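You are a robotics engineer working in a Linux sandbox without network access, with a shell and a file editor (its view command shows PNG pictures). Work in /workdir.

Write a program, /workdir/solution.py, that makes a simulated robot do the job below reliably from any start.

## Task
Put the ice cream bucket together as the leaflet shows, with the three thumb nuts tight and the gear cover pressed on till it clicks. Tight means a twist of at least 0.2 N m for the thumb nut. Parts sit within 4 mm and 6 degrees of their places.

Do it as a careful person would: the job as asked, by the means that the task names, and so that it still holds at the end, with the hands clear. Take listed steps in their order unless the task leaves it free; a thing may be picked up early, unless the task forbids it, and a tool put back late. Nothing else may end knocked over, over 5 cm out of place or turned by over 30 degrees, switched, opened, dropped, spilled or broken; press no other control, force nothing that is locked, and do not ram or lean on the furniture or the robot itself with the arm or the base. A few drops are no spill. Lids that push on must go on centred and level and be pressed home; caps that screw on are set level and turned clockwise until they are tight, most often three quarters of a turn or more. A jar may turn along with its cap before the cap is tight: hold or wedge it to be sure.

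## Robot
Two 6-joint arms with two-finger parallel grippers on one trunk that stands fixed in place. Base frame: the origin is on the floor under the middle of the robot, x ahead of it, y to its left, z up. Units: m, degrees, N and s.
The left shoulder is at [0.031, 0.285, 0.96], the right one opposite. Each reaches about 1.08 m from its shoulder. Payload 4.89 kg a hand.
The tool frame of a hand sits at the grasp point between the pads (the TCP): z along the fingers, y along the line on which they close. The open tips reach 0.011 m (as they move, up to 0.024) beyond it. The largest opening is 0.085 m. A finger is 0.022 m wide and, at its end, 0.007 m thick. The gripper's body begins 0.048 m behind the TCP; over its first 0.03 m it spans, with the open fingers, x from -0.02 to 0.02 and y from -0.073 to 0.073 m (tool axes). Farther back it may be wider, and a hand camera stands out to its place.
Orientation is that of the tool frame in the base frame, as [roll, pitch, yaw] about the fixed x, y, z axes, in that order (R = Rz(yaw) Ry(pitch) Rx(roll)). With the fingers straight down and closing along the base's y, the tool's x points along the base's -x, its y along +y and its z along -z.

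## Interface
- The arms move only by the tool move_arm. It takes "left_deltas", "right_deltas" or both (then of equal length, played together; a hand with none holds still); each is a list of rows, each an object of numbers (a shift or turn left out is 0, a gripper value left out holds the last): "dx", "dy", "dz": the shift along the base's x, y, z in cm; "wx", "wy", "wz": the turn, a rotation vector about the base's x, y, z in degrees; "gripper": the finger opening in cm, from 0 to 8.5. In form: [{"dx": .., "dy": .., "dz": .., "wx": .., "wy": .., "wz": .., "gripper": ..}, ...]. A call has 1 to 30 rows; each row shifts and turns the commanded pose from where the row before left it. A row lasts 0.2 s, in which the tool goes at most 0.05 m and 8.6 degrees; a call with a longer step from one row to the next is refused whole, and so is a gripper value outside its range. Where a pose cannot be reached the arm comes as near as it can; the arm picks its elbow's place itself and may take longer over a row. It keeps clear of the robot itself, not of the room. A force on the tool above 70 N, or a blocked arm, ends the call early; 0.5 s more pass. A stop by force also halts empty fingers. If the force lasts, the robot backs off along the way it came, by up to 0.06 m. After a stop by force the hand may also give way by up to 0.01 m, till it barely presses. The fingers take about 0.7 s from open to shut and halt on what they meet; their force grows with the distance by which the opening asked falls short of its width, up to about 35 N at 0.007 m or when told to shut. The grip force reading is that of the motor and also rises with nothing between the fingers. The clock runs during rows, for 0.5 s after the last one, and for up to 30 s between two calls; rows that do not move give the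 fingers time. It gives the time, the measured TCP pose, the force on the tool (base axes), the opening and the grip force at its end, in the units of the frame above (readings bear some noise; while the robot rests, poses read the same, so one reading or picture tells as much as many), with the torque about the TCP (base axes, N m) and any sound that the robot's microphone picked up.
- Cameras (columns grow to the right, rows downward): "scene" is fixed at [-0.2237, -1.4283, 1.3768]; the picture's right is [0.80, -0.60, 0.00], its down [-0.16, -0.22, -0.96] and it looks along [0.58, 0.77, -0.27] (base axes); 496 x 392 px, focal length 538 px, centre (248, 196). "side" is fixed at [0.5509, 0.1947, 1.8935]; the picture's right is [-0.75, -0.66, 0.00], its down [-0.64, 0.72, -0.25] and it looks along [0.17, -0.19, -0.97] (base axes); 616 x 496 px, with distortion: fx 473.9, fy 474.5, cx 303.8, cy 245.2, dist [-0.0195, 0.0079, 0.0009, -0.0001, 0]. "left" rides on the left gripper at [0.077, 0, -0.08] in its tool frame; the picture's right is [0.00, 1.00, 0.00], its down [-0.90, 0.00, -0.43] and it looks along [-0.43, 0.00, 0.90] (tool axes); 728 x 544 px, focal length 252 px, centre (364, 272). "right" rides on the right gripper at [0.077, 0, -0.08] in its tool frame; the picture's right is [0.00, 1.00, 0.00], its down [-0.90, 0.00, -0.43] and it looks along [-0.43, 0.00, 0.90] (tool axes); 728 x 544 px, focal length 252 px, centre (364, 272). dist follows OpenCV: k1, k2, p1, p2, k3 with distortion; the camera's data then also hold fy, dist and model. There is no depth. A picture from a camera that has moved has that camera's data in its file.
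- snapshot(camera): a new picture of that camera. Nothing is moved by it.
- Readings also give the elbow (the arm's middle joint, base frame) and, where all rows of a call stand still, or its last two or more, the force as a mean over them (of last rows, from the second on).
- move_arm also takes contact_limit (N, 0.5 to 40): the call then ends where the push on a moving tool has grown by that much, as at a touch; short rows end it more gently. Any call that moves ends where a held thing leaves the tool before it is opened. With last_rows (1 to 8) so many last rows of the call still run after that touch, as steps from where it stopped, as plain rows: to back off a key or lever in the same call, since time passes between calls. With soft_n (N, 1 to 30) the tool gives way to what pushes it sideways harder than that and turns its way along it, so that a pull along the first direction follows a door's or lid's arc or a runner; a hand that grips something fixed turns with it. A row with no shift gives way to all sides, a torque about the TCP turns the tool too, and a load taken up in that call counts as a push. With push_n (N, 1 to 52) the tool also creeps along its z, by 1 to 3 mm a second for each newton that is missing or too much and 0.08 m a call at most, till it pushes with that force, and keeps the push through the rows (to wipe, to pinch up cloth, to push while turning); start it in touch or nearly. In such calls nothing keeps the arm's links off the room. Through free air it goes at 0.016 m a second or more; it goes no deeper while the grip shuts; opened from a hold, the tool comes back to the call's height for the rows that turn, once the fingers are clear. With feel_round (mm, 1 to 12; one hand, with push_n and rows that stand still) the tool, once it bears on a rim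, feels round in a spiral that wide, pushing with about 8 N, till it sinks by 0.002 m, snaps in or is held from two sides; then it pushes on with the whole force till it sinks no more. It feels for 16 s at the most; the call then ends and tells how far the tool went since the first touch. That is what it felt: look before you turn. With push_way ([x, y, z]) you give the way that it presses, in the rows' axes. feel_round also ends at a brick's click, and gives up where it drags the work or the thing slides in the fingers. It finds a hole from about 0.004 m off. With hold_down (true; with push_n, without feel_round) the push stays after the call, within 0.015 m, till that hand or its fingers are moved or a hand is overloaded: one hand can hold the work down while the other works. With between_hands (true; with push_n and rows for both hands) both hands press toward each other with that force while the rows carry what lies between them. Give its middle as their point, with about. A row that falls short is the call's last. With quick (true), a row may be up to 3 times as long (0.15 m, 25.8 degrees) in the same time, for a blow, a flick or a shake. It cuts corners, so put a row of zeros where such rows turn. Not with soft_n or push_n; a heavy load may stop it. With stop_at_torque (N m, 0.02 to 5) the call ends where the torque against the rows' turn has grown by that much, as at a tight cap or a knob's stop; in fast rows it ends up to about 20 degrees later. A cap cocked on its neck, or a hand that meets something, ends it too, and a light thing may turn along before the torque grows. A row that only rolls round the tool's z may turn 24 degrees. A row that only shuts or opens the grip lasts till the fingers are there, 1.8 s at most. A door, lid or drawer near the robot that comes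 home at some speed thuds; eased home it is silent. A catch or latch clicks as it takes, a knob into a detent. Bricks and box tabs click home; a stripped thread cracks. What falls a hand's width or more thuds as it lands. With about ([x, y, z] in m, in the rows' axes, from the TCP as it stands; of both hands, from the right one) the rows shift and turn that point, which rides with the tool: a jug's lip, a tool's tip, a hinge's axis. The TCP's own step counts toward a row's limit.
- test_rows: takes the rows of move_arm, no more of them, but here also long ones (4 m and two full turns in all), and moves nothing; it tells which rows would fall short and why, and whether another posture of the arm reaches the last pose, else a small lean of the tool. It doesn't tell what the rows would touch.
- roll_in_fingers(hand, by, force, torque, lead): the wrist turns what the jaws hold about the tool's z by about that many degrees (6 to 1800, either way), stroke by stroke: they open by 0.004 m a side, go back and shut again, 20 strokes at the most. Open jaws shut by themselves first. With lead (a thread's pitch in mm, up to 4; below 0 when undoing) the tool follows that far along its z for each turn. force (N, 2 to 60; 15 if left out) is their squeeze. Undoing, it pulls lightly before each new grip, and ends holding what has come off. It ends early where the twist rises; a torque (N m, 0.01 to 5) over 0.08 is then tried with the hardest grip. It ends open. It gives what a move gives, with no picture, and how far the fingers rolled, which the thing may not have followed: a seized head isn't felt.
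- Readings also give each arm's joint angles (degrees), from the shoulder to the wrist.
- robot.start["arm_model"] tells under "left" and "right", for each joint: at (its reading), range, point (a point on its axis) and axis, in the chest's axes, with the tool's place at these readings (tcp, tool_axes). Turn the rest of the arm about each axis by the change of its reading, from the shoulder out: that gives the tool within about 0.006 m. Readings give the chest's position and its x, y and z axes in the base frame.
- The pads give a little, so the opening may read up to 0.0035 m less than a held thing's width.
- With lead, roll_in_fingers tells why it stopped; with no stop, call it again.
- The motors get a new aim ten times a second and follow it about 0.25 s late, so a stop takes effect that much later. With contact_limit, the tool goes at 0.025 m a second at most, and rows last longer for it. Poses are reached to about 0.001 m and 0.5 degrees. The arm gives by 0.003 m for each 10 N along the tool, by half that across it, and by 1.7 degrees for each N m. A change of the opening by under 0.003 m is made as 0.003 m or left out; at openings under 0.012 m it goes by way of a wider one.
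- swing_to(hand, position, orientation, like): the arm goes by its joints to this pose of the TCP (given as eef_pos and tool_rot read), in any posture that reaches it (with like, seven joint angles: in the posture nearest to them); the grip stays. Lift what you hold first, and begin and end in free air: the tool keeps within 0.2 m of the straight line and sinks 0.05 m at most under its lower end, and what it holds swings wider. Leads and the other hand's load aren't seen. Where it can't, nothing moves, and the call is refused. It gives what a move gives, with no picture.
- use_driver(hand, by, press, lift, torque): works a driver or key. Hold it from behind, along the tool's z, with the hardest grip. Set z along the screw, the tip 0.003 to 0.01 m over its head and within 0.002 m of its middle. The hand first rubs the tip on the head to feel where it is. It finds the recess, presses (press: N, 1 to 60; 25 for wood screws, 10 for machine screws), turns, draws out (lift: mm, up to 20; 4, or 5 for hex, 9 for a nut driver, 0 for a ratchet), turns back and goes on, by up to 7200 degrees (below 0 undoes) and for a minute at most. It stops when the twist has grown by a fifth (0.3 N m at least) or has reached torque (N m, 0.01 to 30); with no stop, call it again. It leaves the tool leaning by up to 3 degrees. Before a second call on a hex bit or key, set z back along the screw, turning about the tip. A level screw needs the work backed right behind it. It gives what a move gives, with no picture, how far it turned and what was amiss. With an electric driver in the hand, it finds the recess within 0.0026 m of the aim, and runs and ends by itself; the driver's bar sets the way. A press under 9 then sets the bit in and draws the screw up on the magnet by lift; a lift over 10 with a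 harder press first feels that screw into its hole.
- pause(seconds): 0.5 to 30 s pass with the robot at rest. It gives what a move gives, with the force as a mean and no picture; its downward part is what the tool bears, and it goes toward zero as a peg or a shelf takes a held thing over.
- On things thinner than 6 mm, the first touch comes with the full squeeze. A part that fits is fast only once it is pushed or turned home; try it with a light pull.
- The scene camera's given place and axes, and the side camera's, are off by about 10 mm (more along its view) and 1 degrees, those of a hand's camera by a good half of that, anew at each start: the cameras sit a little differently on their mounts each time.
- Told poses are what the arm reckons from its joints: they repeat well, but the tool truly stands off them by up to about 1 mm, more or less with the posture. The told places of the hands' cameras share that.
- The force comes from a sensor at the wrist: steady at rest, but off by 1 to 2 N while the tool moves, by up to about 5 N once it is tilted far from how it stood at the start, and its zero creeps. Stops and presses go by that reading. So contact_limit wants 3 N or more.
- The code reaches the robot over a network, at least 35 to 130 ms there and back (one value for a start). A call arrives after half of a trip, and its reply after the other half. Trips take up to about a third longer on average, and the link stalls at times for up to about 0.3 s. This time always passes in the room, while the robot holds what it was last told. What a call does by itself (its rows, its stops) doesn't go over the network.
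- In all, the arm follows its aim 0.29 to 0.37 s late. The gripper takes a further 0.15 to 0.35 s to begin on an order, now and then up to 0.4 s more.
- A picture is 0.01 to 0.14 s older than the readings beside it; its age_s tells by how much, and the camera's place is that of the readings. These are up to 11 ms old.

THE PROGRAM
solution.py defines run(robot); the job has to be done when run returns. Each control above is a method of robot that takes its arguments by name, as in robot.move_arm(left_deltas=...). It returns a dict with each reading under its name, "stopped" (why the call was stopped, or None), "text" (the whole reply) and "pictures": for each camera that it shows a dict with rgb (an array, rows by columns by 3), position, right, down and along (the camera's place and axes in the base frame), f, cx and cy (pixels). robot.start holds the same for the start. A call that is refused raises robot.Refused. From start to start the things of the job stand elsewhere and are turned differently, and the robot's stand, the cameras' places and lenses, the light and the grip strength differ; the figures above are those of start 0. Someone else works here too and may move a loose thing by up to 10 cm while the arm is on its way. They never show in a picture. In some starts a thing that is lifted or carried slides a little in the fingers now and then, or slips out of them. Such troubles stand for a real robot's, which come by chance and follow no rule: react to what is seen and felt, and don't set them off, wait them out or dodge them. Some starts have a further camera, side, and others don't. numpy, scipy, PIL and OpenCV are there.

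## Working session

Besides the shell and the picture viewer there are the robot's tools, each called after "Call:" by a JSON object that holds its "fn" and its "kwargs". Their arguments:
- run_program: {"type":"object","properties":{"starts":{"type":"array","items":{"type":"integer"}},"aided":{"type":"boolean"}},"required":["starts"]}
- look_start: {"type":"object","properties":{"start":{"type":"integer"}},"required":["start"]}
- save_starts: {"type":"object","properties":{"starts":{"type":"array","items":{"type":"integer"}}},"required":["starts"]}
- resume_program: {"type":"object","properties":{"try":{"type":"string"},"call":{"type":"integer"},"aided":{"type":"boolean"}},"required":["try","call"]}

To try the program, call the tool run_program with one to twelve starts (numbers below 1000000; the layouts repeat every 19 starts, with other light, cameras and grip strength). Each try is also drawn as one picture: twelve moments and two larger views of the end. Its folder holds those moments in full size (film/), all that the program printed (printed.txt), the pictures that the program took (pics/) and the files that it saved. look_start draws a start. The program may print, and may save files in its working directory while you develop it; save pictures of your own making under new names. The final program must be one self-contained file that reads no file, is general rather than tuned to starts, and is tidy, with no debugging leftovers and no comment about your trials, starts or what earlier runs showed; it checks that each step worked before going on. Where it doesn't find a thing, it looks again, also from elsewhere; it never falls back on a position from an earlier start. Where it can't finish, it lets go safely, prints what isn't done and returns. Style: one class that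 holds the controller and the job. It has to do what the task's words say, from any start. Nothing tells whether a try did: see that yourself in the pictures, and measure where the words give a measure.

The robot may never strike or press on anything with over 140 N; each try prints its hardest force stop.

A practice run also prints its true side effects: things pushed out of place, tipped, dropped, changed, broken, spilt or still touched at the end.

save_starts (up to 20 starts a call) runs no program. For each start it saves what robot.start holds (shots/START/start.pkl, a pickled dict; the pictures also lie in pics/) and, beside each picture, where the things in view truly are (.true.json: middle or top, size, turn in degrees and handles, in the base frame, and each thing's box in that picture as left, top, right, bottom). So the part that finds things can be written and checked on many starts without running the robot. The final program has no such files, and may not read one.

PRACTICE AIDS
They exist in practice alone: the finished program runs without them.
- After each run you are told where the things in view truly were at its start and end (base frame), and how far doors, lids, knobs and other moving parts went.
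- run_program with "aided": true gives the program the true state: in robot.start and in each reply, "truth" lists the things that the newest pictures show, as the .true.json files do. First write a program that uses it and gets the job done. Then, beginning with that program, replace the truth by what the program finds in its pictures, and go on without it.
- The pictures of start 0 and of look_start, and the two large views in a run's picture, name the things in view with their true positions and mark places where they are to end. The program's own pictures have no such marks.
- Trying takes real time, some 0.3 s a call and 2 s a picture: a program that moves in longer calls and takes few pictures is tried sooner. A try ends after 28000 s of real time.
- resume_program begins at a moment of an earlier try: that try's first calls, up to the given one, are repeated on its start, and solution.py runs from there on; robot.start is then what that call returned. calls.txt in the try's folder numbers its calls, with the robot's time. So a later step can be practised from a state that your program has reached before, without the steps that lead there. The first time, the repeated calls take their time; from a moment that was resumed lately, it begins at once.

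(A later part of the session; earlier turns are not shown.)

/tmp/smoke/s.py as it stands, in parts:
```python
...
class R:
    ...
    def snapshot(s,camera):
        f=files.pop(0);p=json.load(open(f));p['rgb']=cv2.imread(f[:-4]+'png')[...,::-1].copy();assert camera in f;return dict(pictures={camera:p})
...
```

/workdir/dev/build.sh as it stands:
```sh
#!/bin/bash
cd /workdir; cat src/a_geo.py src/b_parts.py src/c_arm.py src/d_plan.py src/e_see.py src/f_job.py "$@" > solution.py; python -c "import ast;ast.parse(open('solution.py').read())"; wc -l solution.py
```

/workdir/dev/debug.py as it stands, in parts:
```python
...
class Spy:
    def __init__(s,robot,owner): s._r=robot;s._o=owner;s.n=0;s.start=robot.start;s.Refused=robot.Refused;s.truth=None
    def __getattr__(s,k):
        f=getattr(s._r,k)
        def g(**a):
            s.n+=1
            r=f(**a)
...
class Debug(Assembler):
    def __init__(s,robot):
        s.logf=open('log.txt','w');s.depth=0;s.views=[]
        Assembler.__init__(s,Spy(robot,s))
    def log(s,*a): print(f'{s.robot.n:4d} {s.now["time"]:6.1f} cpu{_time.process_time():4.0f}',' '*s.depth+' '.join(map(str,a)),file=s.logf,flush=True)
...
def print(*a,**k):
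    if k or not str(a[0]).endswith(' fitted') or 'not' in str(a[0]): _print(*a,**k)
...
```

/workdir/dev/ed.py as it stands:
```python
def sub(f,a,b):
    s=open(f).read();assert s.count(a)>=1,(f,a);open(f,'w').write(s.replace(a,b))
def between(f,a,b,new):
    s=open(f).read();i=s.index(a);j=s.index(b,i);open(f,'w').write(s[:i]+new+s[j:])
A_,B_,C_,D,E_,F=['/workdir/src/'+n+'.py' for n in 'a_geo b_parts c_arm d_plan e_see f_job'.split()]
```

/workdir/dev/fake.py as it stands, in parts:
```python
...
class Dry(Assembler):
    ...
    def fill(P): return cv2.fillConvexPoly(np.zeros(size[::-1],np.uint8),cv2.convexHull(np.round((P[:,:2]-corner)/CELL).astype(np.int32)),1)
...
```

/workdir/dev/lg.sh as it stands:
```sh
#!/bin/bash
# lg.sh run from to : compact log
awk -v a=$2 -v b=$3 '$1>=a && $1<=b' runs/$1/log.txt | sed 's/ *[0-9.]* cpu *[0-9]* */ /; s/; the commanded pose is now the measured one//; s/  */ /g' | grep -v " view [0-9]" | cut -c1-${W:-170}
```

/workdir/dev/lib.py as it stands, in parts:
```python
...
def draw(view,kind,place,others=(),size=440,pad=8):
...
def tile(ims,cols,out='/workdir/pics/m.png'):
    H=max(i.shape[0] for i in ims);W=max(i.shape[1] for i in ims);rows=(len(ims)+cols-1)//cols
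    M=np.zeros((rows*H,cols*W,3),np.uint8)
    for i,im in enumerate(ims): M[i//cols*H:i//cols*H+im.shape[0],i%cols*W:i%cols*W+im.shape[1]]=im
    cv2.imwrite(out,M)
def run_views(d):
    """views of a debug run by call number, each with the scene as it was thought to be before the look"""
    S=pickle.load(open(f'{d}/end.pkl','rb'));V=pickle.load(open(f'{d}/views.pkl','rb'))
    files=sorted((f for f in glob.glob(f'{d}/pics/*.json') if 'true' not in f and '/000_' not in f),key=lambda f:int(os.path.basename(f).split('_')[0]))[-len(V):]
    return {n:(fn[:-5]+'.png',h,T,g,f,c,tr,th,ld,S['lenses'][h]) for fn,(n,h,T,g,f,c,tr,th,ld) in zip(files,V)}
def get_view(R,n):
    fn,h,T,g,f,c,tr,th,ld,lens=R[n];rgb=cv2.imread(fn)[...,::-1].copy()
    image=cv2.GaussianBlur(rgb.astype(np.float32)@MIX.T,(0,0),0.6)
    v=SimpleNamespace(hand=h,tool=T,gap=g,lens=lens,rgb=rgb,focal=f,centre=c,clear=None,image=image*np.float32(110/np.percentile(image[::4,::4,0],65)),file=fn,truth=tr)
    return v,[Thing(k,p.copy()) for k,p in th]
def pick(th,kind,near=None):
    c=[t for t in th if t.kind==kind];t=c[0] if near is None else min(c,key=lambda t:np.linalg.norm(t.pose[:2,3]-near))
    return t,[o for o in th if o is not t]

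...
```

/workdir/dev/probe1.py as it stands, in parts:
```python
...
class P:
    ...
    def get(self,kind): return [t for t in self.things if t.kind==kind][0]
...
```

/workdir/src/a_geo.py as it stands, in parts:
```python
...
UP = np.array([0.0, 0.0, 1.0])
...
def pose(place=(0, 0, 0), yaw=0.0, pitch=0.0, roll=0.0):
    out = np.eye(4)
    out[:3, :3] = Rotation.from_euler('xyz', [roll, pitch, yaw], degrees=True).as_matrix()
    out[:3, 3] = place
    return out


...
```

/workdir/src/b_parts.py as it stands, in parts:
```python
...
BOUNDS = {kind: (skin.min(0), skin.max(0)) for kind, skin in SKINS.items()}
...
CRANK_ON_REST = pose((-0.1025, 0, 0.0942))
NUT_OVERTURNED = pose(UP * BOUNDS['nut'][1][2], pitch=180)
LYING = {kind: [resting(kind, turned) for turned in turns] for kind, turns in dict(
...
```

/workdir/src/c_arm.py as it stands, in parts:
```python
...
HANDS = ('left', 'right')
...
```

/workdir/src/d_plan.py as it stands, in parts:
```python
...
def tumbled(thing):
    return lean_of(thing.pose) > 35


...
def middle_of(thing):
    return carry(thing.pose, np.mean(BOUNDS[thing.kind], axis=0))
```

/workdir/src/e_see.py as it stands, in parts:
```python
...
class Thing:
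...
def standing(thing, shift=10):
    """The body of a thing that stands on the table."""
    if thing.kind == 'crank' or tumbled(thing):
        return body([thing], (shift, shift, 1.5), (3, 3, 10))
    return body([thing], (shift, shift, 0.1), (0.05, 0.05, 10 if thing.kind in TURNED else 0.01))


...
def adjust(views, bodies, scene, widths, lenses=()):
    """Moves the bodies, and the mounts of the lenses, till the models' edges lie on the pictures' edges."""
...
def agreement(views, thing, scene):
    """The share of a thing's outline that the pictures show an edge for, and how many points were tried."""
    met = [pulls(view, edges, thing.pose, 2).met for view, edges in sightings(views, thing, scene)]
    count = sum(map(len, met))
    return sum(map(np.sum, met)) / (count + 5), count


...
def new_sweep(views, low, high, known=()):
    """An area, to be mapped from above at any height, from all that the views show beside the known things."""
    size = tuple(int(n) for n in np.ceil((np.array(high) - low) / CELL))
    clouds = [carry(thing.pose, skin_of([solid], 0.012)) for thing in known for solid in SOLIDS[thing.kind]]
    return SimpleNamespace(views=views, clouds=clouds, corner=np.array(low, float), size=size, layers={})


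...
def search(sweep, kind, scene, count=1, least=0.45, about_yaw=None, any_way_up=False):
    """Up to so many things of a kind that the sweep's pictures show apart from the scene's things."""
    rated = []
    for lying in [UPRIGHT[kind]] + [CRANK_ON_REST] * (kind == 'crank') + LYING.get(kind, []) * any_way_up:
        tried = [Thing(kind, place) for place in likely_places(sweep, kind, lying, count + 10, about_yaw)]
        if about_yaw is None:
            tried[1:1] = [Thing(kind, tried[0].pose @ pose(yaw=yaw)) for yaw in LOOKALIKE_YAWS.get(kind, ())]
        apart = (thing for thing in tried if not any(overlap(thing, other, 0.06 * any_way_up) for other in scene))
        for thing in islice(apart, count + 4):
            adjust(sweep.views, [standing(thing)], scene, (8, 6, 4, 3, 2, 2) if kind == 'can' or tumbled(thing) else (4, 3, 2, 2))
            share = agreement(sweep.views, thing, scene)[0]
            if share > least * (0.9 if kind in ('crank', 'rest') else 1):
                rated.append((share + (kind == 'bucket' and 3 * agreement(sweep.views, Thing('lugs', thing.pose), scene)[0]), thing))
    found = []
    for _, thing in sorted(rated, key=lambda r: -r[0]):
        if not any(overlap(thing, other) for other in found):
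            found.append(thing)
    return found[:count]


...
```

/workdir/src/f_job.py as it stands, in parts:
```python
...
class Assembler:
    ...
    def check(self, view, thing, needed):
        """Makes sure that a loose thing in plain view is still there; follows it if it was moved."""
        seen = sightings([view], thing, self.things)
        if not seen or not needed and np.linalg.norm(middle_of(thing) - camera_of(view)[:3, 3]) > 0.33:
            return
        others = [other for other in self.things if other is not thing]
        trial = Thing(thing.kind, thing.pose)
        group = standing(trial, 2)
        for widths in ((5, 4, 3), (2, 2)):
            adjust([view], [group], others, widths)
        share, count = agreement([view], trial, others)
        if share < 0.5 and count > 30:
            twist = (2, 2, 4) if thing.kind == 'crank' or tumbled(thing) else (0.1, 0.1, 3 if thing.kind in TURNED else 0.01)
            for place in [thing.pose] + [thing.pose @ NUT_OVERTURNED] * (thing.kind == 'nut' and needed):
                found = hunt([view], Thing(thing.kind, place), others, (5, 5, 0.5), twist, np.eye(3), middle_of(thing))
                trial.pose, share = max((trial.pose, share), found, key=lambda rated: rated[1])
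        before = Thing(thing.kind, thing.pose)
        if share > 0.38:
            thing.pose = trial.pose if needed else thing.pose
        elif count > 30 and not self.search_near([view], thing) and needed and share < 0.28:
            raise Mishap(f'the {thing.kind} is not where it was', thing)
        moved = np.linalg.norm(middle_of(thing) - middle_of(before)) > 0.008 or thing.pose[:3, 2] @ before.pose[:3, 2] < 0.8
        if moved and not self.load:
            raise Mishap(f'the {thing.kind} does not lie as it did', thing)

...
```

```bash
cd /workdir; python - <<'E'
exec(open('/workdir/dev/ed.py').read())
sub('/workdir/dev/debug.py',"s.Refused=robot.Refused;s.truth=None\n","s.Refused=robot.Refused;s.truth=None\n    def fill(s):\n        if not all(h in (s.start.get('pictures') or {}) for h in HANDS): s.start=dict(s.start,pictures={h:s._r.snapshot(camera=h)['pictures'][h] for h in HANDS})\n        return s\n")
sub('/workdir/dev/debug.py',"Spy(robot,s))","Spy(robot,s).fill())")
E
dev/build.sh dev/debug.py; sed -n 104,112p runs/018_start67/calls.txt | cut -c1-150; J=2 python dev/t6.py runs/018_start6[0-3] runs/018_start53 runs/018_start40 | grep -v marks | cut -c1-260
```

```text
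1870 solution.py
104 238.2 s move_arm
105 238.4 s snapshot
106 240.6 s move_arm
107 242.0 s move_arm
108 244.3 s move_arm
109 244.4 s snapshot
110 246.8 s move_arm
111 247.0 s snapshot
112 250.5 s move_arm
     after buc 0.74/1/0 fra 0.83/2/0 can 0.71/0/0 lid 0.88/1/0 cov 0.90/0/0 gea 0.80/2/0 cpu 8
     12 buc 0.71/0.9/1 fra 0.82/2.4/0 res 0.76/0.7/-0 can 0.71/0.5/0 lid 0.88/0.6/0 cov 0.91/0.3/0 das 0.78/0.6/-0 gea 0.80/1.8/0 nut 0.83/2.3/0 nut 0.79/1.5/0 nut 0.76/1.9/0 cra 0.58/0.6/0 cpu 21
     after buc 0.70/2/1 fra 0.73/2/0 can 0.75/1/0 lid 0.90/2/0 cov 0.88/2/0 gea 0.76/1/0 cpu 8
     12 buc 0.69/1.7/1 fra 0.72/1.7/0 res 0.75/0.7/0 can 0.74/1.2/0 lid 0.90/2.0/0 cov 0.88/1.5/0 das 0.72/1.4/0 gea 0.74/1.2/0 nut 0.69/1.5/0 nut 0.69/0.7/0 nut 0.62/1.2/0 cra 0.60/1.3/0 cpu 21
     after buc 0.69/2/0 fra 0.81/2/-0 can 0.70/4/0 lid 0.90/3/0 cov 0.84/2/0 gea 0.76/1/0 cpu 8
     12 buc 0.68/2.3/0 fra 0.80/2.0/-0 res 0.74/-1.0/0 can 0.70/3.9/0 lid 0.90/2.5/0 cov 0.85/2.4/0 das 0.73/3.1/0 gea 0.76/0.9/0 nut 0.81/1.1/0 nut 0.81/1.4/0 nut 0.80/0.7/0 cra 0.62/3.2/-1 cpu 21
     after buc 0.77/1/-0 fra 0.75/3/-0 can 0.81/1/0 lid 0.91/1/0 cov 0.85/1/0 gea 0.77/2/0 cpu 8
     12 buc 0.77/1.2/-0 fra 0.75/2.5/-0 res 0.76/0.6/0 can 0.81/1.1/0 lid 0.91/0.7/0 cov 0.85/1.3/0 das 0.75/1.0/1 gea 0.76/2.3/0 nut 0.75/0.6/0 nut 0.75/1.2/0 nut 0.68/0.7/0 cra 0.63/1.0/0 cpu 21
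     after buc 0.71/1/-0 fra 0.73/2/0 can 0.76/1/0 lid 0.95/1/0 cov 0.92/1/0 gea 0.70/1/0 cpu 9
     12 buc 0.72/1.3/-0 fra 0.71/1.7/0 res 0.71/1.1/-0 can 0.78/1.4/0 lid 0.95/0.9/0 cov 0.93/1.0/0 das 0.72/1.5/-0 gea 0.70/1.5/0 nut 0.84/0.8/0 nut 0.64/0.7/0 nut 0.68/1.5/0 cra 0.60/1.5/-0 cpu 23
     after buc 0.72/2/-0 fra 0.75/3/0 can 0.74/1/0 lid 0.92/2/0 cov 0.83/2/0 gea 0.85/2/0 cpu 9
     11 buc 0.70/1.7/-0 fra 0.75/2.7/0 res 0.65/1.5/0 can 0.74/1.2/0 lid 0.92/1.8/0 cov 0.82/1.5/0 gea 0.86/2.2/0 nut 0.81/2.6/0 nut 0.80/2.3/0 nut 0.62/2.8/0 cra 0.57/2.4/0 cpu 23
```

Call:
{"fn": "resume_program", "kwargs": {"try": "018_start67", "call": 108, "aided": true}}

```text
start 67: the program ran to its end; ended at 1603 s after 416 calls; force stops 0; side effects: none; picture: runs/019_start67/film.png
truly, at the start (base frame, m): ice cream bucket middle [0.83, -0.013, 0.827], turned 0.0 degrees; cream can middle [0.944, -0.296, 0.797], turned -110.0 degrees; dasher middle [0.64, -0.23, 0.822], turned -91.0 degrees; can lid middle [0.786, -0.269, 0.754], turned 155.0 degrees; gear frame middle [0.834, 0.262, 0.763], turned -94.0 degrees; crown gear middle [0.631, 0.293, 0.751], turned -157.0 degrees; bucket crank middle [0.652, -0.083, 0.766], turned 75.0 degrees; gear cover middle [0.897, -0.485, 0.773], turned 48.0 degrees; thumb nut middle [0.673, 0.195, 0.748], turned 79.0 degrees; thumb nut middle [0.729, 0.43, 0.748], turned -152.0 degrees; thumb nut middle [0.625, -0.006, 0.748], turned 163.0 degrees; crank rest middle [0.653, -0.361, 0.792], turned -90.0 degrees
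truly, at the end (base frame, m): ice cream bucket middle [0.693, -0.014, 0.827], turned -1.0 degrees; cream can middle [0.705, -0.015, 0.813], turned -36.0 degrees; dasher middle [0.706, -0.015, 0.842], turned -2.0 degrees; can lid middle [0.706, -0.015, 0.875], turned -168.0 degrees; gear frame middle [0.699, -0.014, 0.915], turned -1.0 degrees; crown gear middle [0.705, -0.014, 0.915], turned 171.0 degrees; bucket crank middle [0.807, -0.016, 0.896], turned -1.0 degrees; gear cover middle [0.705, -0.014, 0.937], turned -3.0 degrees; thumb nut middle [0.736, 0.094, 0.912], turned 43.0 degrees; thumb nut middle [0.731, -0.124, 0.912], turned 130.0 degrees; thumb nut middle [0.592, -0.012, 0.912], turned 133.0 degrees; crank rest middle [0.653, -0.361, 0.792], turned -90.0 degrees
the can does not lie as it did; trying again
the lid slipped out of the fingers; trying again
built 11 t 1603 cpu 55 calls 414
```

```bash
cd /workdir; W=200 dev/lg.sh 019_start67 30 75 | cut -c1-180 | head -70;  n=$(grep -n "> press_home" runs/019_start67/log.txt | tail -1 | cut -d: -f1); tail -n +$((n-6)) runs/019_start67/log.txt | cut -c1-190 | head -18; grep -c feel_round runs/019_start67/log.txt
```

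```text
 30 > park
 31 move_arm r 25 [ 448.6 -499.2 1079.8] gap 84.8 F [0. 0.3 0.1] 
 32 move_arm l 8 [ 560.6 449.8 1119.6] gap 85.1 F [-0.5 0.5 0.2] 
 34 move_arm l 11 [ 799.7 520.2 1080.2] gap 85.1 F [-0.6 1.3 -0.2] 
 36 move_arm l 12 [ 799.8 220.2 1080.6] gap 85.1 F [-0.3 2.9 -0.2] 
 38 move_arm l 8 [ 680.1 119.2 1050.3] gap 85.1 F [-0.4 0.5 0. ] 
 40 move_arm l 18 [ 720.3 280.5 1030. ] gap 85.1 F [0.2 0.2 0.3] 
 42 move_arm l 27 [ 720.4 499.3 1030. ] gap 85.1 F [-0.1 -0.1 0.1] 
 44 move_arm l 13 [ 759.4 349.6 1050.1] gap 85.1 F [-0.7 0.6 -0.3] 
 45 > park
 46 move_arm l 21 [ 450.4 499.1 1080. ] gap 85.1 F [0.4 0.3 0.1] 
 47 move_arm r 8 [ 560.3 -450.5 1120.4] gap 84.8 F [-0.6 0.2 0.2] 
 49 move_arm r 11 [ 800. -520.2 1079.6] gap 84.8 F [-0.4 -0.1 0.3] 
 51 move_arm r 12 [ 799.4 -219.4 1080.1] gap 84.8 F [-0.3 0.3 -0.7] 
 53 move_arm r 8 [ 679.6 -120.6 1050.4] gap 84.8 F [-0.1 0.4 0. ] 
 55 move_arm r 18 [ 720.2 -280. 1029.3] gap 84.8 F [-0.4 0.2 -0.1] 
 57 move_arm r 27 [ 720.2 -500.8 1029.4] gap 84.8 F [-0.5 -0.1 -0.7] 
 59 move_arm r 13 [ 760.6 -349.7 1050.4] gap 84.8 F [-0.5 -0.3 -0.1] 
 60 FOUND bucket [704.3 -14.4 740.4] -1 bucket err [-1.6 0.8 0.9] dyaw -0.1 lean 0.0/0
 60 FOUND frame [831.6 256.1 740.4] -94 frame err [-2.1 -1.4 0.4] dyaw 0.0 lean 0.1/0
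 60 FOUND rest [ 653. -360.1 739.9] -90 rest err [-0. 0.9 -0.1] dyaw 0.1 lean 0.0/0
 60 FOUND lid [ 785. -267. 740.] 0 lid err [0. 1. 0.5] lean 0.0/0
 60 FOUND cover [ 897.5 -486.5 739.9] 0 cover err [-0.5 1.5 -0.1] dyaw -49.0 lean 0.0/0
 60 FOUND dasher [ 640. -229.2 740.2] 89 dasher err [0. 0.8 0.7] dyaw 0.3 lean 0.0/0
 60 FOUND gear [629. 292.7 740.2] 0 gear err [-2. -0.3 0.2] lean 0.0/0
 60 FOUND nut [671.3 194.7 740. ] 0 nut err [-1.7 -0.3 0.5] lean 0.0/0
 60 FOUND nut [699.6 350. 740.1] 0 nut err [-1.4 -0. 0.6] lean 0.0/0
 60 FOUND nut [727.1 429.6 740. ] 0 nut err [-1.9 -0.4 0.5] lean 0.0/0
 60 FOUND crank [ 672.4 -536.2 744.1] 51 crank err [ 0.3 1.1 -0.8] dyaw 0.3 lean 28.9/29
 60 FOUND can [ 814.8 -458.6 786.1] -103 can err [-0.3 0.9 -2.1] lean 90.2/90
 60 MOUNT left [-6.2 8. 14.3] [-0.8 -0.3 -0.3]
 60 MOUNT right [-6.5 0.3 8.1] [-0.2 -0.4 -0.9]
 60 > bring_bucket_near
 60 > fit can None
 60 > shift_aside can
 60 > take can right tilt 63 cost 64
 61 move_arm r 20 [ 891.9 -327.3 976.6] gap 26.2 F [-0.2 -0.1 1. ] 
 62 CHECK 0.66/192 True moved [0.1 0.8 1.2] can err [-0.2 1.7 -0.9] lean 90.2/90
 63 move_arm r 10 [ 903. -325.4 849.6] gap 26.2 F [-0.4 0.1 1.1] 
 64 CHECK 0.60/302 True moved [ 0.2 -0.9 -0.4] can err [ 0. 0.8 -1. ] lean 89.9/90
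 65 move_arm r 15 {'contact_limit': 6} [ 900.1 -371.1 827.7] gap 26.2 F [-0.7 0. 1. ] 
 66 > search_near can
 66 CHECK 0.51/379 True moved [55.2 77.8 2.8] can err [-0.7 -0.1 -0.2] lean 91.8/90
 66 !! Mishap the can does not lie as it did
 66 > free_hand
 66 > let_go
 67 move_arm r 1 [ 900.9 -372. 827.6] gap 40.3 F [-0.9 -0.3 1. ] 
 68 move_arm r 8 [ 901.9 -331.6 848.2] gap 40.3 F [-0.2 -0.4 1.2] 
 68 > find_again can
 69 > search_round can 0.17
 70 move_arm r 17 [ 805.1 -436.3 951.4] gap 85.1 F [-0.2 0.3 0.1] 
 72 move_arm r 14 [ 816.9 -400.7 950.1] gap 85.1 F [-0.5 0. 0.4] 
 73 > search_near can 0.17
 73 > fit can None
 73 > shift_aside can
 73 > take can right tilt 64 cost 63
 74 move_arm r 18 [ 794.2 -522.8 967.8] gap 26.2 F [-0.7 0. -1.5] 
 75 CHECK 0.73/137 True moved [ 0.2 0.7 -1.5] can err [ 0.1 0.4 -2.8] lean 90.1/90
 400 1560.6 cpu  54    LOAD 0.83/121 moved [-0. -0.  0.] [ 0.  -0.   0.2] cover err [ 1.1  1.1 -0.8] dyaw -0.3 lean 0.4/1
 400 1560.6 cpu  54    ASM buc 0.80/325 can 0.54/8 das 0.00/0 lid 0.74/68 fra 0.69/419 nut 0.61/67 nut 0.27/55 nut 0.64/67 gea 0.00/0 cra 0.58/85 moved [-0.1 -0.2 -0.1] [-0.  0.  0.] bucket 
 400 1560.6 cpu  54   > sink 0.009 0.0012
 401 1562.5 cpu  54    move_arm r 10 {'contact_limit': 5} [706.7 -12.6 984.5] gap 17.9 F [-0.1 -0.3 -0.3] stopped in row 4 (right hand): the force on the tool changed by as much as was asked
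 402 1579.8 cpu  54   move_arm r 3 {'push_n': 7, 'feel_round': 3, 'push_way': [0, 0, -1]} [705.  -13.2 978.9] gap 17.6 F [ 2.6 -1.1  5.4] 
 403 1581.6 cpu  54   move_arm r 5 {'contact_limit': 5} [704.9 -13.2 978.8] gap 17.6 F [ 1.7 -1.9 10.1] 
 403 1581.6 cpu  54  > press_home cover
 404 1581.6 cpu  54   view 404 settled [0.8 0.9 0.1]
 404 1581.6 cpu  54   LOAD 0.88/119 moved [-0.6 -0.1 -0.8] [ 0.2 -0.4  2.4] cover err [ 0.6  1.4 -0.5] dyaw -0.2 lean 0.5/0
 404 1581.6 cpu  54   ASM buc 0.78/332 can 0.46/8 das 0.00/0 lid 0.77/68 fra 0.68/436 nut 0.58/67 nut 0.25/46 nut 0.65/67 gea 0.00/0 cra 0.52/78 moved [ 0.1 -0.   0.2] [ 0. -0. -0.] bucket e
 405 1585.2 cpu  54   move_arm r 12 {'push_n': 28} [705.3 -13.7 976.3] gap 17.6 F [ 2.3 -4.4 25.9]  heard: snap
 406 1585.2 cpu  54   view 406 settled [1.  1.1 0. ]
 406 1585.2 cpu  54   LOAD 0.88/114 moved [-0.4 -0.1 -1.1] [ 0.1 -0.4  1. ] cover err [ 0.1  1.2 -1. ] dyaw -0.1 lean 0.3/0
 406 1585.2 cpu  54   ASM buc 0.76/334 can 0.54/8 das 0.00/0 lid 0.77/68 fra 0.68/437 nut 0.60/67 nut 0.25/43 nut 0.68/67 gea 0.00/0 cra 0.54/77 moved [-0.1  0.1 -0.2] [ 0.  0. -0.] bucket e
 407 1587.8 cpu  54   move_arm r 7  [705.5 -12.8 974.8] gap 30.7 F [ 1.8 -1.3 16.5] 
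 407 1587.8 cpu  54  > let_go
 408 1589.5 cpu  54   move_arm r 1  [705.5 -12.7 974.7] gap 44.8 F [-0.6 -0.4  1. ] 
 409 1591.8 cpu  54   move_arm r 8  [ 703.9  -12.7 1010.4] gap 44.8 F [-0.1 -0.9  0. ] 
1
```

```bash
cd /workdir; W=200 dev/lg.sh 019_start67 75 112 | cut -c1-180 | head -60
```

```text
 75 CHECK 0.73/137 True moved [ 0.2 0.7 -1.5] can err [ 0.1 0.4 -2.8] lean 90.1/90
 76 move_arm r 10 [ 793.9 -522.8 836.8] gap 26.2 F [-1. -0.3 -1.6] 
 77 CHECK 0.93/292 True moved [-0.3 0.2 0.9] can err [-0.1 0.5 -1.6] lean 89.8/90
 78 move_arm r 15 {'contact_limit': 6} [ 830.3 -495.1 817.4] gap 26.2 F [-0.8 -0.3 -1.5] 
 79 CHECK 0.85/249 True moved [-0.2 -0.1 -0.1] can err [-0.3 0.4 -1.7] lean 89.8/90
 80 move_arm r 1 [ 830.4 -495.1 817.4] gap 5.1 F [-0.3 0.1 -1.5] 
 80 > lift
 81 move_arm r 9 [ 830.9 -495.1 866.8] gap 5.1 F [-0.7 -0.4 -3.4] 
 82 LOAD 0.83/220 moved [-0.3 -0.7 -0.6] [-0.2 -1.4 -2.4] can err [-0.6 0.4 -1.6] lean 88.1/88
 82 > set_down
 83 move_arm r 29 [ 924. -305. 900.9] gap 5.1 F [-0.8 0.7 -2.7] 
 84 LOAD 0.85/221 moved [-0.1 1.2 0.6] [-0.4 -0.4 0.5] can err [ 0.1 0.2 -0.6] lean 1.0/1
 85 move_arm r 11 {'contact_limit': 5} [ 923.9 -304.2 868.1] gap 5.1 F [-0.4 0.3 -2. ] 
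 86 move_arm r 13 {'contact_limit': 4} [ 924.7 -303.8 855.3] gap 5.1 F [-0.5 -0.5 0.3] stopped in row 10 (right hand): the force on the tool changed by as much as was asked; the co
 86 > let_go
 87 move_arm r 1 [ 924.6 -303.7 855.3] gap 22.1 F [-0.4 -0.1 -0.1] 
 88 move_arm r 8 [ 902.8 -302.3 895. ] gap 22.1 F [-0.4 0.2 -0.5] 
 89 CHECK 0.75/290 True moved [-0.2 0.5 -0.9] can err [-0.2 0.6 -0.4] lean 0.1/0
 89 > fit can None
 89 > take can right tilt 0 cost 37
 90 move_arm r 10 [ 927.5 -302.7 963.4] gap 25.9 F [-0.3 0.4 0.4] 
 91 CHECK 0.78/294 True moved [0.3 0.1 0. ] can err [ 0.1 0.6 -0.4] lean 0.1/0
 92 move_arm r 8 [ 927.2 -302.5 903.7] gap 25.9 F [-0.1 0.3 0.5] 
 93 CHECK 0.69/277 True moved [ 0. -0.4 0.1] can err [ 0.1 0.2 -0.3] lean 0.1/0
 94 move_arm r 15 {'contact_limit': 6} [ 927.3 -304. 852.4] gap 25.9 F [-0.5 0. 0.2] 
 95 CHECK 0.73/251 True moved [-0.2 -0. 0.1] can err [-0.1 0.2 -0.3] lean 0.1/0
 96 move_arm r 1 [ 927.3 -303.9 852.4] gap 3.8 F [-0.2 0.8 0.2] 
 96 > lift 0.05
 97 move_arm r 9 [ 927.6 -303.7 902.7] gap 3.8 F [-0.5 0.6 -2.7] 
 98 LOAD 0.95/203 moved [ 0.4 0.8 -0. ] [-0.2 -0. 0. ] can err [ 0.1 0.4 -0.8] lean 0.3/0
 98 > insert None 0.0
 99 move_arm r 20 [ 682. 26.3 1024. ] gap 3.8 F [-0.2 0.5 -1.8] 
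 100 LOAD 0.92/204 moved [ 0.2 0.4 -0.1] [-0.2 0.1 0. ] can err [ 0.8 -0.4 0. ] lean 0.2/0
 100 ASM buc 0.77/447 moved [ 0.8 -0.1 -0.7] [ 0. -0. -0.3] bucket err [-0.9 0.7 0.2] dyaw -0.4 lean 0.1/0
 100 > line_up
 101 move_arm r 10 {'contact_limit': 5} [683.2 25.6 998.8] gap 3.8 F [ 0. 0.8 -1.6] 
 102 LOAD 0.90/204 moved [-0. 0. -0.] [-0. -0. 0.] can err [-0. -0.1 -0.4] lean 0.3/0
 102 ASM buc 0.78/445 moved [-0.1 0. -0.1] [0. 0. 0.] bucket err [-0.9 0.7 0.1] dyaw -0.3 lean 0.1/0
 103 move_arm r 5 {'contact_limit': 5} [683. 25.7 997.9] gap 3.8 F [ 0.2 0.5 -1.2] 
 104 LOAD 0.90/204 moved [ 0. 0. -0.] [-0. 0. 0.] can err [ 0.1 -0.4 -0. ] lean 0.2/0
 104 ASM buc 0.78/444 moved [ 0.1 -0.3 0. ] [-0. -0. -0.] bucket err [-0.8 0.4 0.1] dyaw -0.3 lean 0.1/0
 105 move_arm r 5 {'contact_limit': 5} [683.9 26.4 997.3] gap 3.8 F [-0.4 0.5 -1.6] 
 106 LOAD 0.90/204 moved [ 0. -0. 0.] [0. 0. 0.] can err [ 0.2 -0.7 -0.8] lean 0.2/0
 106 ASM buc 0.76/446 moved [-0.3 0.1 0. ] [ 0. 0. -0.] bucket err [-1.1 0.5 0.2] dyaw -0.4 lean 0.1/0
 106 > line_up
 107 move_arm r 27 {'contact_limit': 5} [683.4 26.2 884.8] gap 3.8 F [-0.4 0.4 -1.4] 
 108 LOAD 0.96/204 moved [-0.1 -0. 0. ] [ 0. -0. -0.] can err [ 0.2 -0.4 -0.5] lean 0.2/0
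 108 ASM buc 0.64/188 moved [ 0. -0.4 -0.2] [0. 0. 0.1] bucket err [-1. 0.1 -0.1] dyaw -0.3 lean 0.1/0
 109 move_arm r 5 {'contact_limit': 5} [683.4 25.1 883.5] gap 3.8 F [-0.9 0.5 -1.5] 
 110 LOAD 0.96/204 moved [ 0. 0. -0.] [-0. 0. -0.] can err [ 0. -0.9 -0.9] lean 0.2/0
 110 ASM buc 0.63/188 moved [ 0.1 -0.1 -0.1] [-0. -0.1 0.1] bucket err [-1.1 0. -0.2] dyaw -0.2 lean 0.1/0
 111 move_arm r 5 {'contact_limit': 5} [683.4 25.2 883.9] gap 3.8 F [-0.7 0.3 -1.5] 
 112 LOAD 0.96/204 moved [-0. 0. -0.] [0. 0. 0.] can err [ 0.5 -0.4 -0.1] lean 0.4/1
 112 ASM buc 0.63/194 moved [-0.1 0.1 0. ] [-0. 0. 0.] bucket err [-1.1 0.1 -0.1] dyaw -0.2 lean 0.1/0
 112 > sink 0.016 0.0
```

```bash
cd /workdir; for d in runs/01[2-9]_*; do [ -f $d/log.txt ] && grep -B1 "slipped out" $d/log.txt | grep -v "^--" | sed 's/ *[0-9.]* cpu *[0-9]* */ /; s/  */ /g' | awk -v d=${d#runs/} 'NR%2==1{a=$0} NR%2==0{print d, $6, substr(a,1,130)}' | sed 's/stopped in //; s/the held thing left the tool/LEFT/; s/F \[[^]]*\]//'; done
```

```text
014_start4 slipped  83 move_arm l 15 [694.7 37.8 968.3] gap 0.0  row 5 (left hand): LEFT; the co
016_start38 slipped  79 move_arm r 9 [ 815. -255.8 945.6] gap 0.0  row 6 (right hand): LEFT; the comm
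016_start38 slipped  119 move_arm r 20 [1024.1 -453.8 979.7] gap 0.0  row 4 (right hand): LEFT; the
016_start38 slipped  135 move_arm r 20 [ 908.3 -348. 990. ] gap 0.0  row 9 (right hand): LEFT; the c
016_start38 slipped  378 move_arm r 9 [ 788.2 -458.6 861.4] gap 0.0  row 7 (right hand): LEFT; the
016_start39 slipped  162 move_arm r 21 [ 765. -197.1 988.2] gap 0.0  row 12 (right hand): LEFT; th
016_start39 slipped  207 move_arm l 30 {'contact_limit': 12} [855.1 209.7 953.2] gap 0.0  
016_start39 slipped  412 move_arm l 20 [676.6 243.3 995.9] gap 0.0  row 9 (left hand): LEFT; the c
016_start40 slipped  84 move_arm r 17 [ 848.9 -266.6 1054.4] gap 0.0  row 7 (right hand): LEFT; the com
016_start41 slipped  312 move_arm r 9 [ 790.1 -334.4 842.1] gap 0.0  row 5 (right hand): LEFT; the 
016_start45 slipped  193 move_arm r 9 [ 872.3 -277.2 841.8] gap 0.0  row 6 (right hand): LEFT; the 
016_start45 slipped  245 move_arm r 14 [ 872.5 -277.5 830.3] gap 0.0  row 12 (right hand): LEFT; t
016_start47 slipped  41 move_arm l 19 [651.5 13.9 932.5] gap 0.0  row 4 (left hand): LEFT; the com
016_start47 slipped  233 move_arm l 9 [713.5 93.8 813.4] gap 0.0  row 5 (left hand): LEFT; the com
016_start47 slipped  394 move_arm r 27 [ 673.1 -533.1 1021.9] gap 0.0  row 7 (right hand): LEFT; 
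016_start47 slipped  426 move_arm r 9 [ 774.3 -425. 853.6] gap 0.0  row 5 (right hand): LEFT; the 
016_start47 slipped  440 move_arm r 9 [ 774.7 -424.3 861.2] gap 0.0  row 8 (right hand): LEFT; the 
016_start47 slipped  472 move_arm r 15 [ 799.2 -400.2 1006.5] gap 0.0  row 7 (right hand): LEFT; t
016_start49 slipped  124 move_arm r 9 [1020.9 -263.4 830.7] gap 0.0  row 9 (right hand): LEFT; the
016_start49 slipped  210 move_arm l 9 [649.2 201.1 818.1] gap 0.0  row 6 (left hand): LEFT; the com
016_start49 slipped  251 move_arm l 9 [595.5 246.7 819.3] gap 0.0  row 6 (left hand): LEFT; the co
016_start50 slipped  364 move_arm l 19 [635.6 388.3 979.6] gap 0.0  row 5 (left hand): LEFT; the com
017_start40 slipped  52 move_arm r 9 [ 930.4 -317.5 904.5] gap 0.0  row 6 (right hand): LEFT; the co
017_start40 slipped  278 move_arm l 9 [636.5 425.3 819.6] gap 0.0  row 5 (left hand): LEFT; the co
017_start51 slipped  187 move_arm l 9 [891.2 117.4 807.8] gap 0.0  row 5 (left hand): LEFT; the co
017_start52 slipped  241 move_arm r 9 [608.7 281.6 818.7] gap 0.0  row 6 (right hand): LEFT; the comm
017_start52 slipped  257 move_arm r 22 [603.4 263.1 989.2] gap 0.0  row 6 (right hand): LEFT; the
017_start52 slipped  293 move_arm r 20 [732.8 52.8 991.1] gap 0.0  row 10 (right hand): LEFT; the com
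017_start55 slipped  233 move_arm r 9 [ 702.7 -268.5 818.4] gap 0.0  row 9 (right hand): LEFT; the 
017_start55 slipped  247 move_arm r 9 [ 684.2 -273.6 818. ] gap 0.0  row 8 (right hand): LEFT; the
017_start55 slipped  393 move_arm r 20 [ 734.8 -110.2 1041. ] gap 0.0  row 14 (right hand): LEFT; t
017_start58 slipped  284 move_arm l 9 [825.7 454.4 811. ] gap 0.0  row 5 (left hand): LEFT; the c
017_start58 slipped  300 move_arm l 20 [756.2 298.3 990.8] gap 0.0  row 10 (left hand): LEFT; the
017_start58 slipped  430 move_arm l 13 [674.1 159.7 990.2] gap 0.0  row 7 (left hand): LEFT; the 
018_start40 slipped  264 move_arm l 25 [724.9 170.2 989.2] gap 0.0  row 12 (left hand): LEFT; the 
018_start40 slipped  310 move_arm l 24 [636.9 424.3 955.7] gap 0.0  row 4 (left hand): LEFT; the c
018_start60 slipped  97 move_arm r 17 [ 985.1 -117.8 1097.6] gap 0.0  row 5 (right hand): LEFT; the 
018_start67 slipped  89 move_arm r 9 [ 919.6 -335.4 903.6] gap 0.0  row 6 (right hand): LEFT; the c
018_start67 slipped  106 move_arm r 18 [ 845. -245.6 1053. ] gap 0.0  row 8 (right hand): LEFT; t
019_start67 slipped  153 move_arm r 16 [ 785.4 -268.2 972.8] gap 0.0  row 5 (right hand): LEFT; the
```

```bash
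cd /workdir; cat > /tmp/e.py <<'E'
exec(open('/workdir/dev/ed.py').read())
sub(B_,"NUT_OVERTURNED = pose(UP * BOUNDS['nut'][1][2], pitch=180)","OVERTURNED = {kind: pose(UP * BOUNDS[kind][1][2], pitch=180) for kind in ('can', 'nut')}")
sub(F,"[thing.pose @ NUT_OVERTURNED]","[thing.pose @ OVERTURNED['nut']]")
sub(E_,'''        apart = (thing''','''        if kind == 'can' and tumbled(tried[0]):
            tried[2:2] = [Thing(kind, thing.pose @ OVERTURNED[kind]) for thing in tried[:2]]
        apart = (thing''')
E
python /tmp/e.py; cat > /tmp/c.py <<'E'
exec(open('/workdir/dev/lib.py').read())
for d,a,b in (('019_start67',30,60),('018_start67',109,118)):
    R=run_views('/workdir/runs/'+d);ns=[n for n in R if a<=n<=b]
    V=[get_view(R,n) for n in ns];th=get_view(R,[n for n in R if n>b][0])[1];can,others=pick(th,'can');V=[v for v,_ in V]
    sw=new_sweep(V,(0.6,-0.65),(1.1,-0.15),others)
    for t in search(sw,'can',others,2,0.3,any_way_up=True): print(d,middle_of(t),t.pose[:3,2],agreement(V,t,others),agreement(V,Thing('can',t.pose@OVERTURNED['can']),others))
E
python /tmp/c.py; dev/build.sh dev/debug.py
```

```text
019_start67 [ 0.85 -0.41  0.79] [ 0.54  0.84 -0.  ] (np.float64(0.7564516129032258), 1235) (np.float64(0.7047031611410949), 1292)
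018_start67 [ 0.85 -0.41  0.79] [-0.54 -0.84 -0.  ] (np.float64(0.6080977845683728), 1304) (np.float64(0.6137295081967213), 971)
1872 solution.py
```

```bash
cd /workdir; cat > /tmp/c.py <<'E'
exec(open('/workdir/dev/lib.py').read())
R=run_views('/workdir/runs/019_start67');ims=[]
for n in (62,64,75,77,79):
    v,th=get_view(R,n);can,others=pick(th,'can');out=[]
    for P in (can.pose,can.pose@OVERTURNED['can']):
        t=Thing('can',P);g=standing(t,2)
        for w in((5,4,3),(2,2)): adjust([v],[g],others,w)
        out.append('%.2f/%d'%agreement([v],t,others))
        if n in(62,64,77): ims.append(draw(v,'can',t.pose,others,400))
    print(n,out)
tile(ims,2)
E
python /tmp/c.py
```

```text
62 ['0.66/192', '0.63/249']
64 ['0.60/302', '0.67/389']
75 ['0.73/137', '0.80/170']
77 ['0.93/292', '0.94/374']
79 ['0.85/249', '0.88/311']
```

```bash
cd /workdir; cat > /tmp/e.py <<'E'
exec(open('/workdir/dev/ed.py').read())
sub(B_,"OVERTURNED = {kind: pose(UP * BOUNDS[kind][1][2], pitch=180) for kind in ('can', 'nut')}","NUT_OVERTURNED = pose(UP * BOUNDS['nut'][1][2], pitch=180)")
sub(F,"[thing.pose @ OVERTURNED['nut']]","[thing.pose @ NUT_OVERTURNED]")
sub(E_,'''        if kind == 'can' and tumbled(tried[0]):
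            tried[2:2] = [Thing(kind, thing.pose @ OVERTURNED[kind]) for thing in tried[:2]]
''','')
E
python /tmp/e.py; dev/build.sh dev/debug.py
```

```text
1870 solution.py
```

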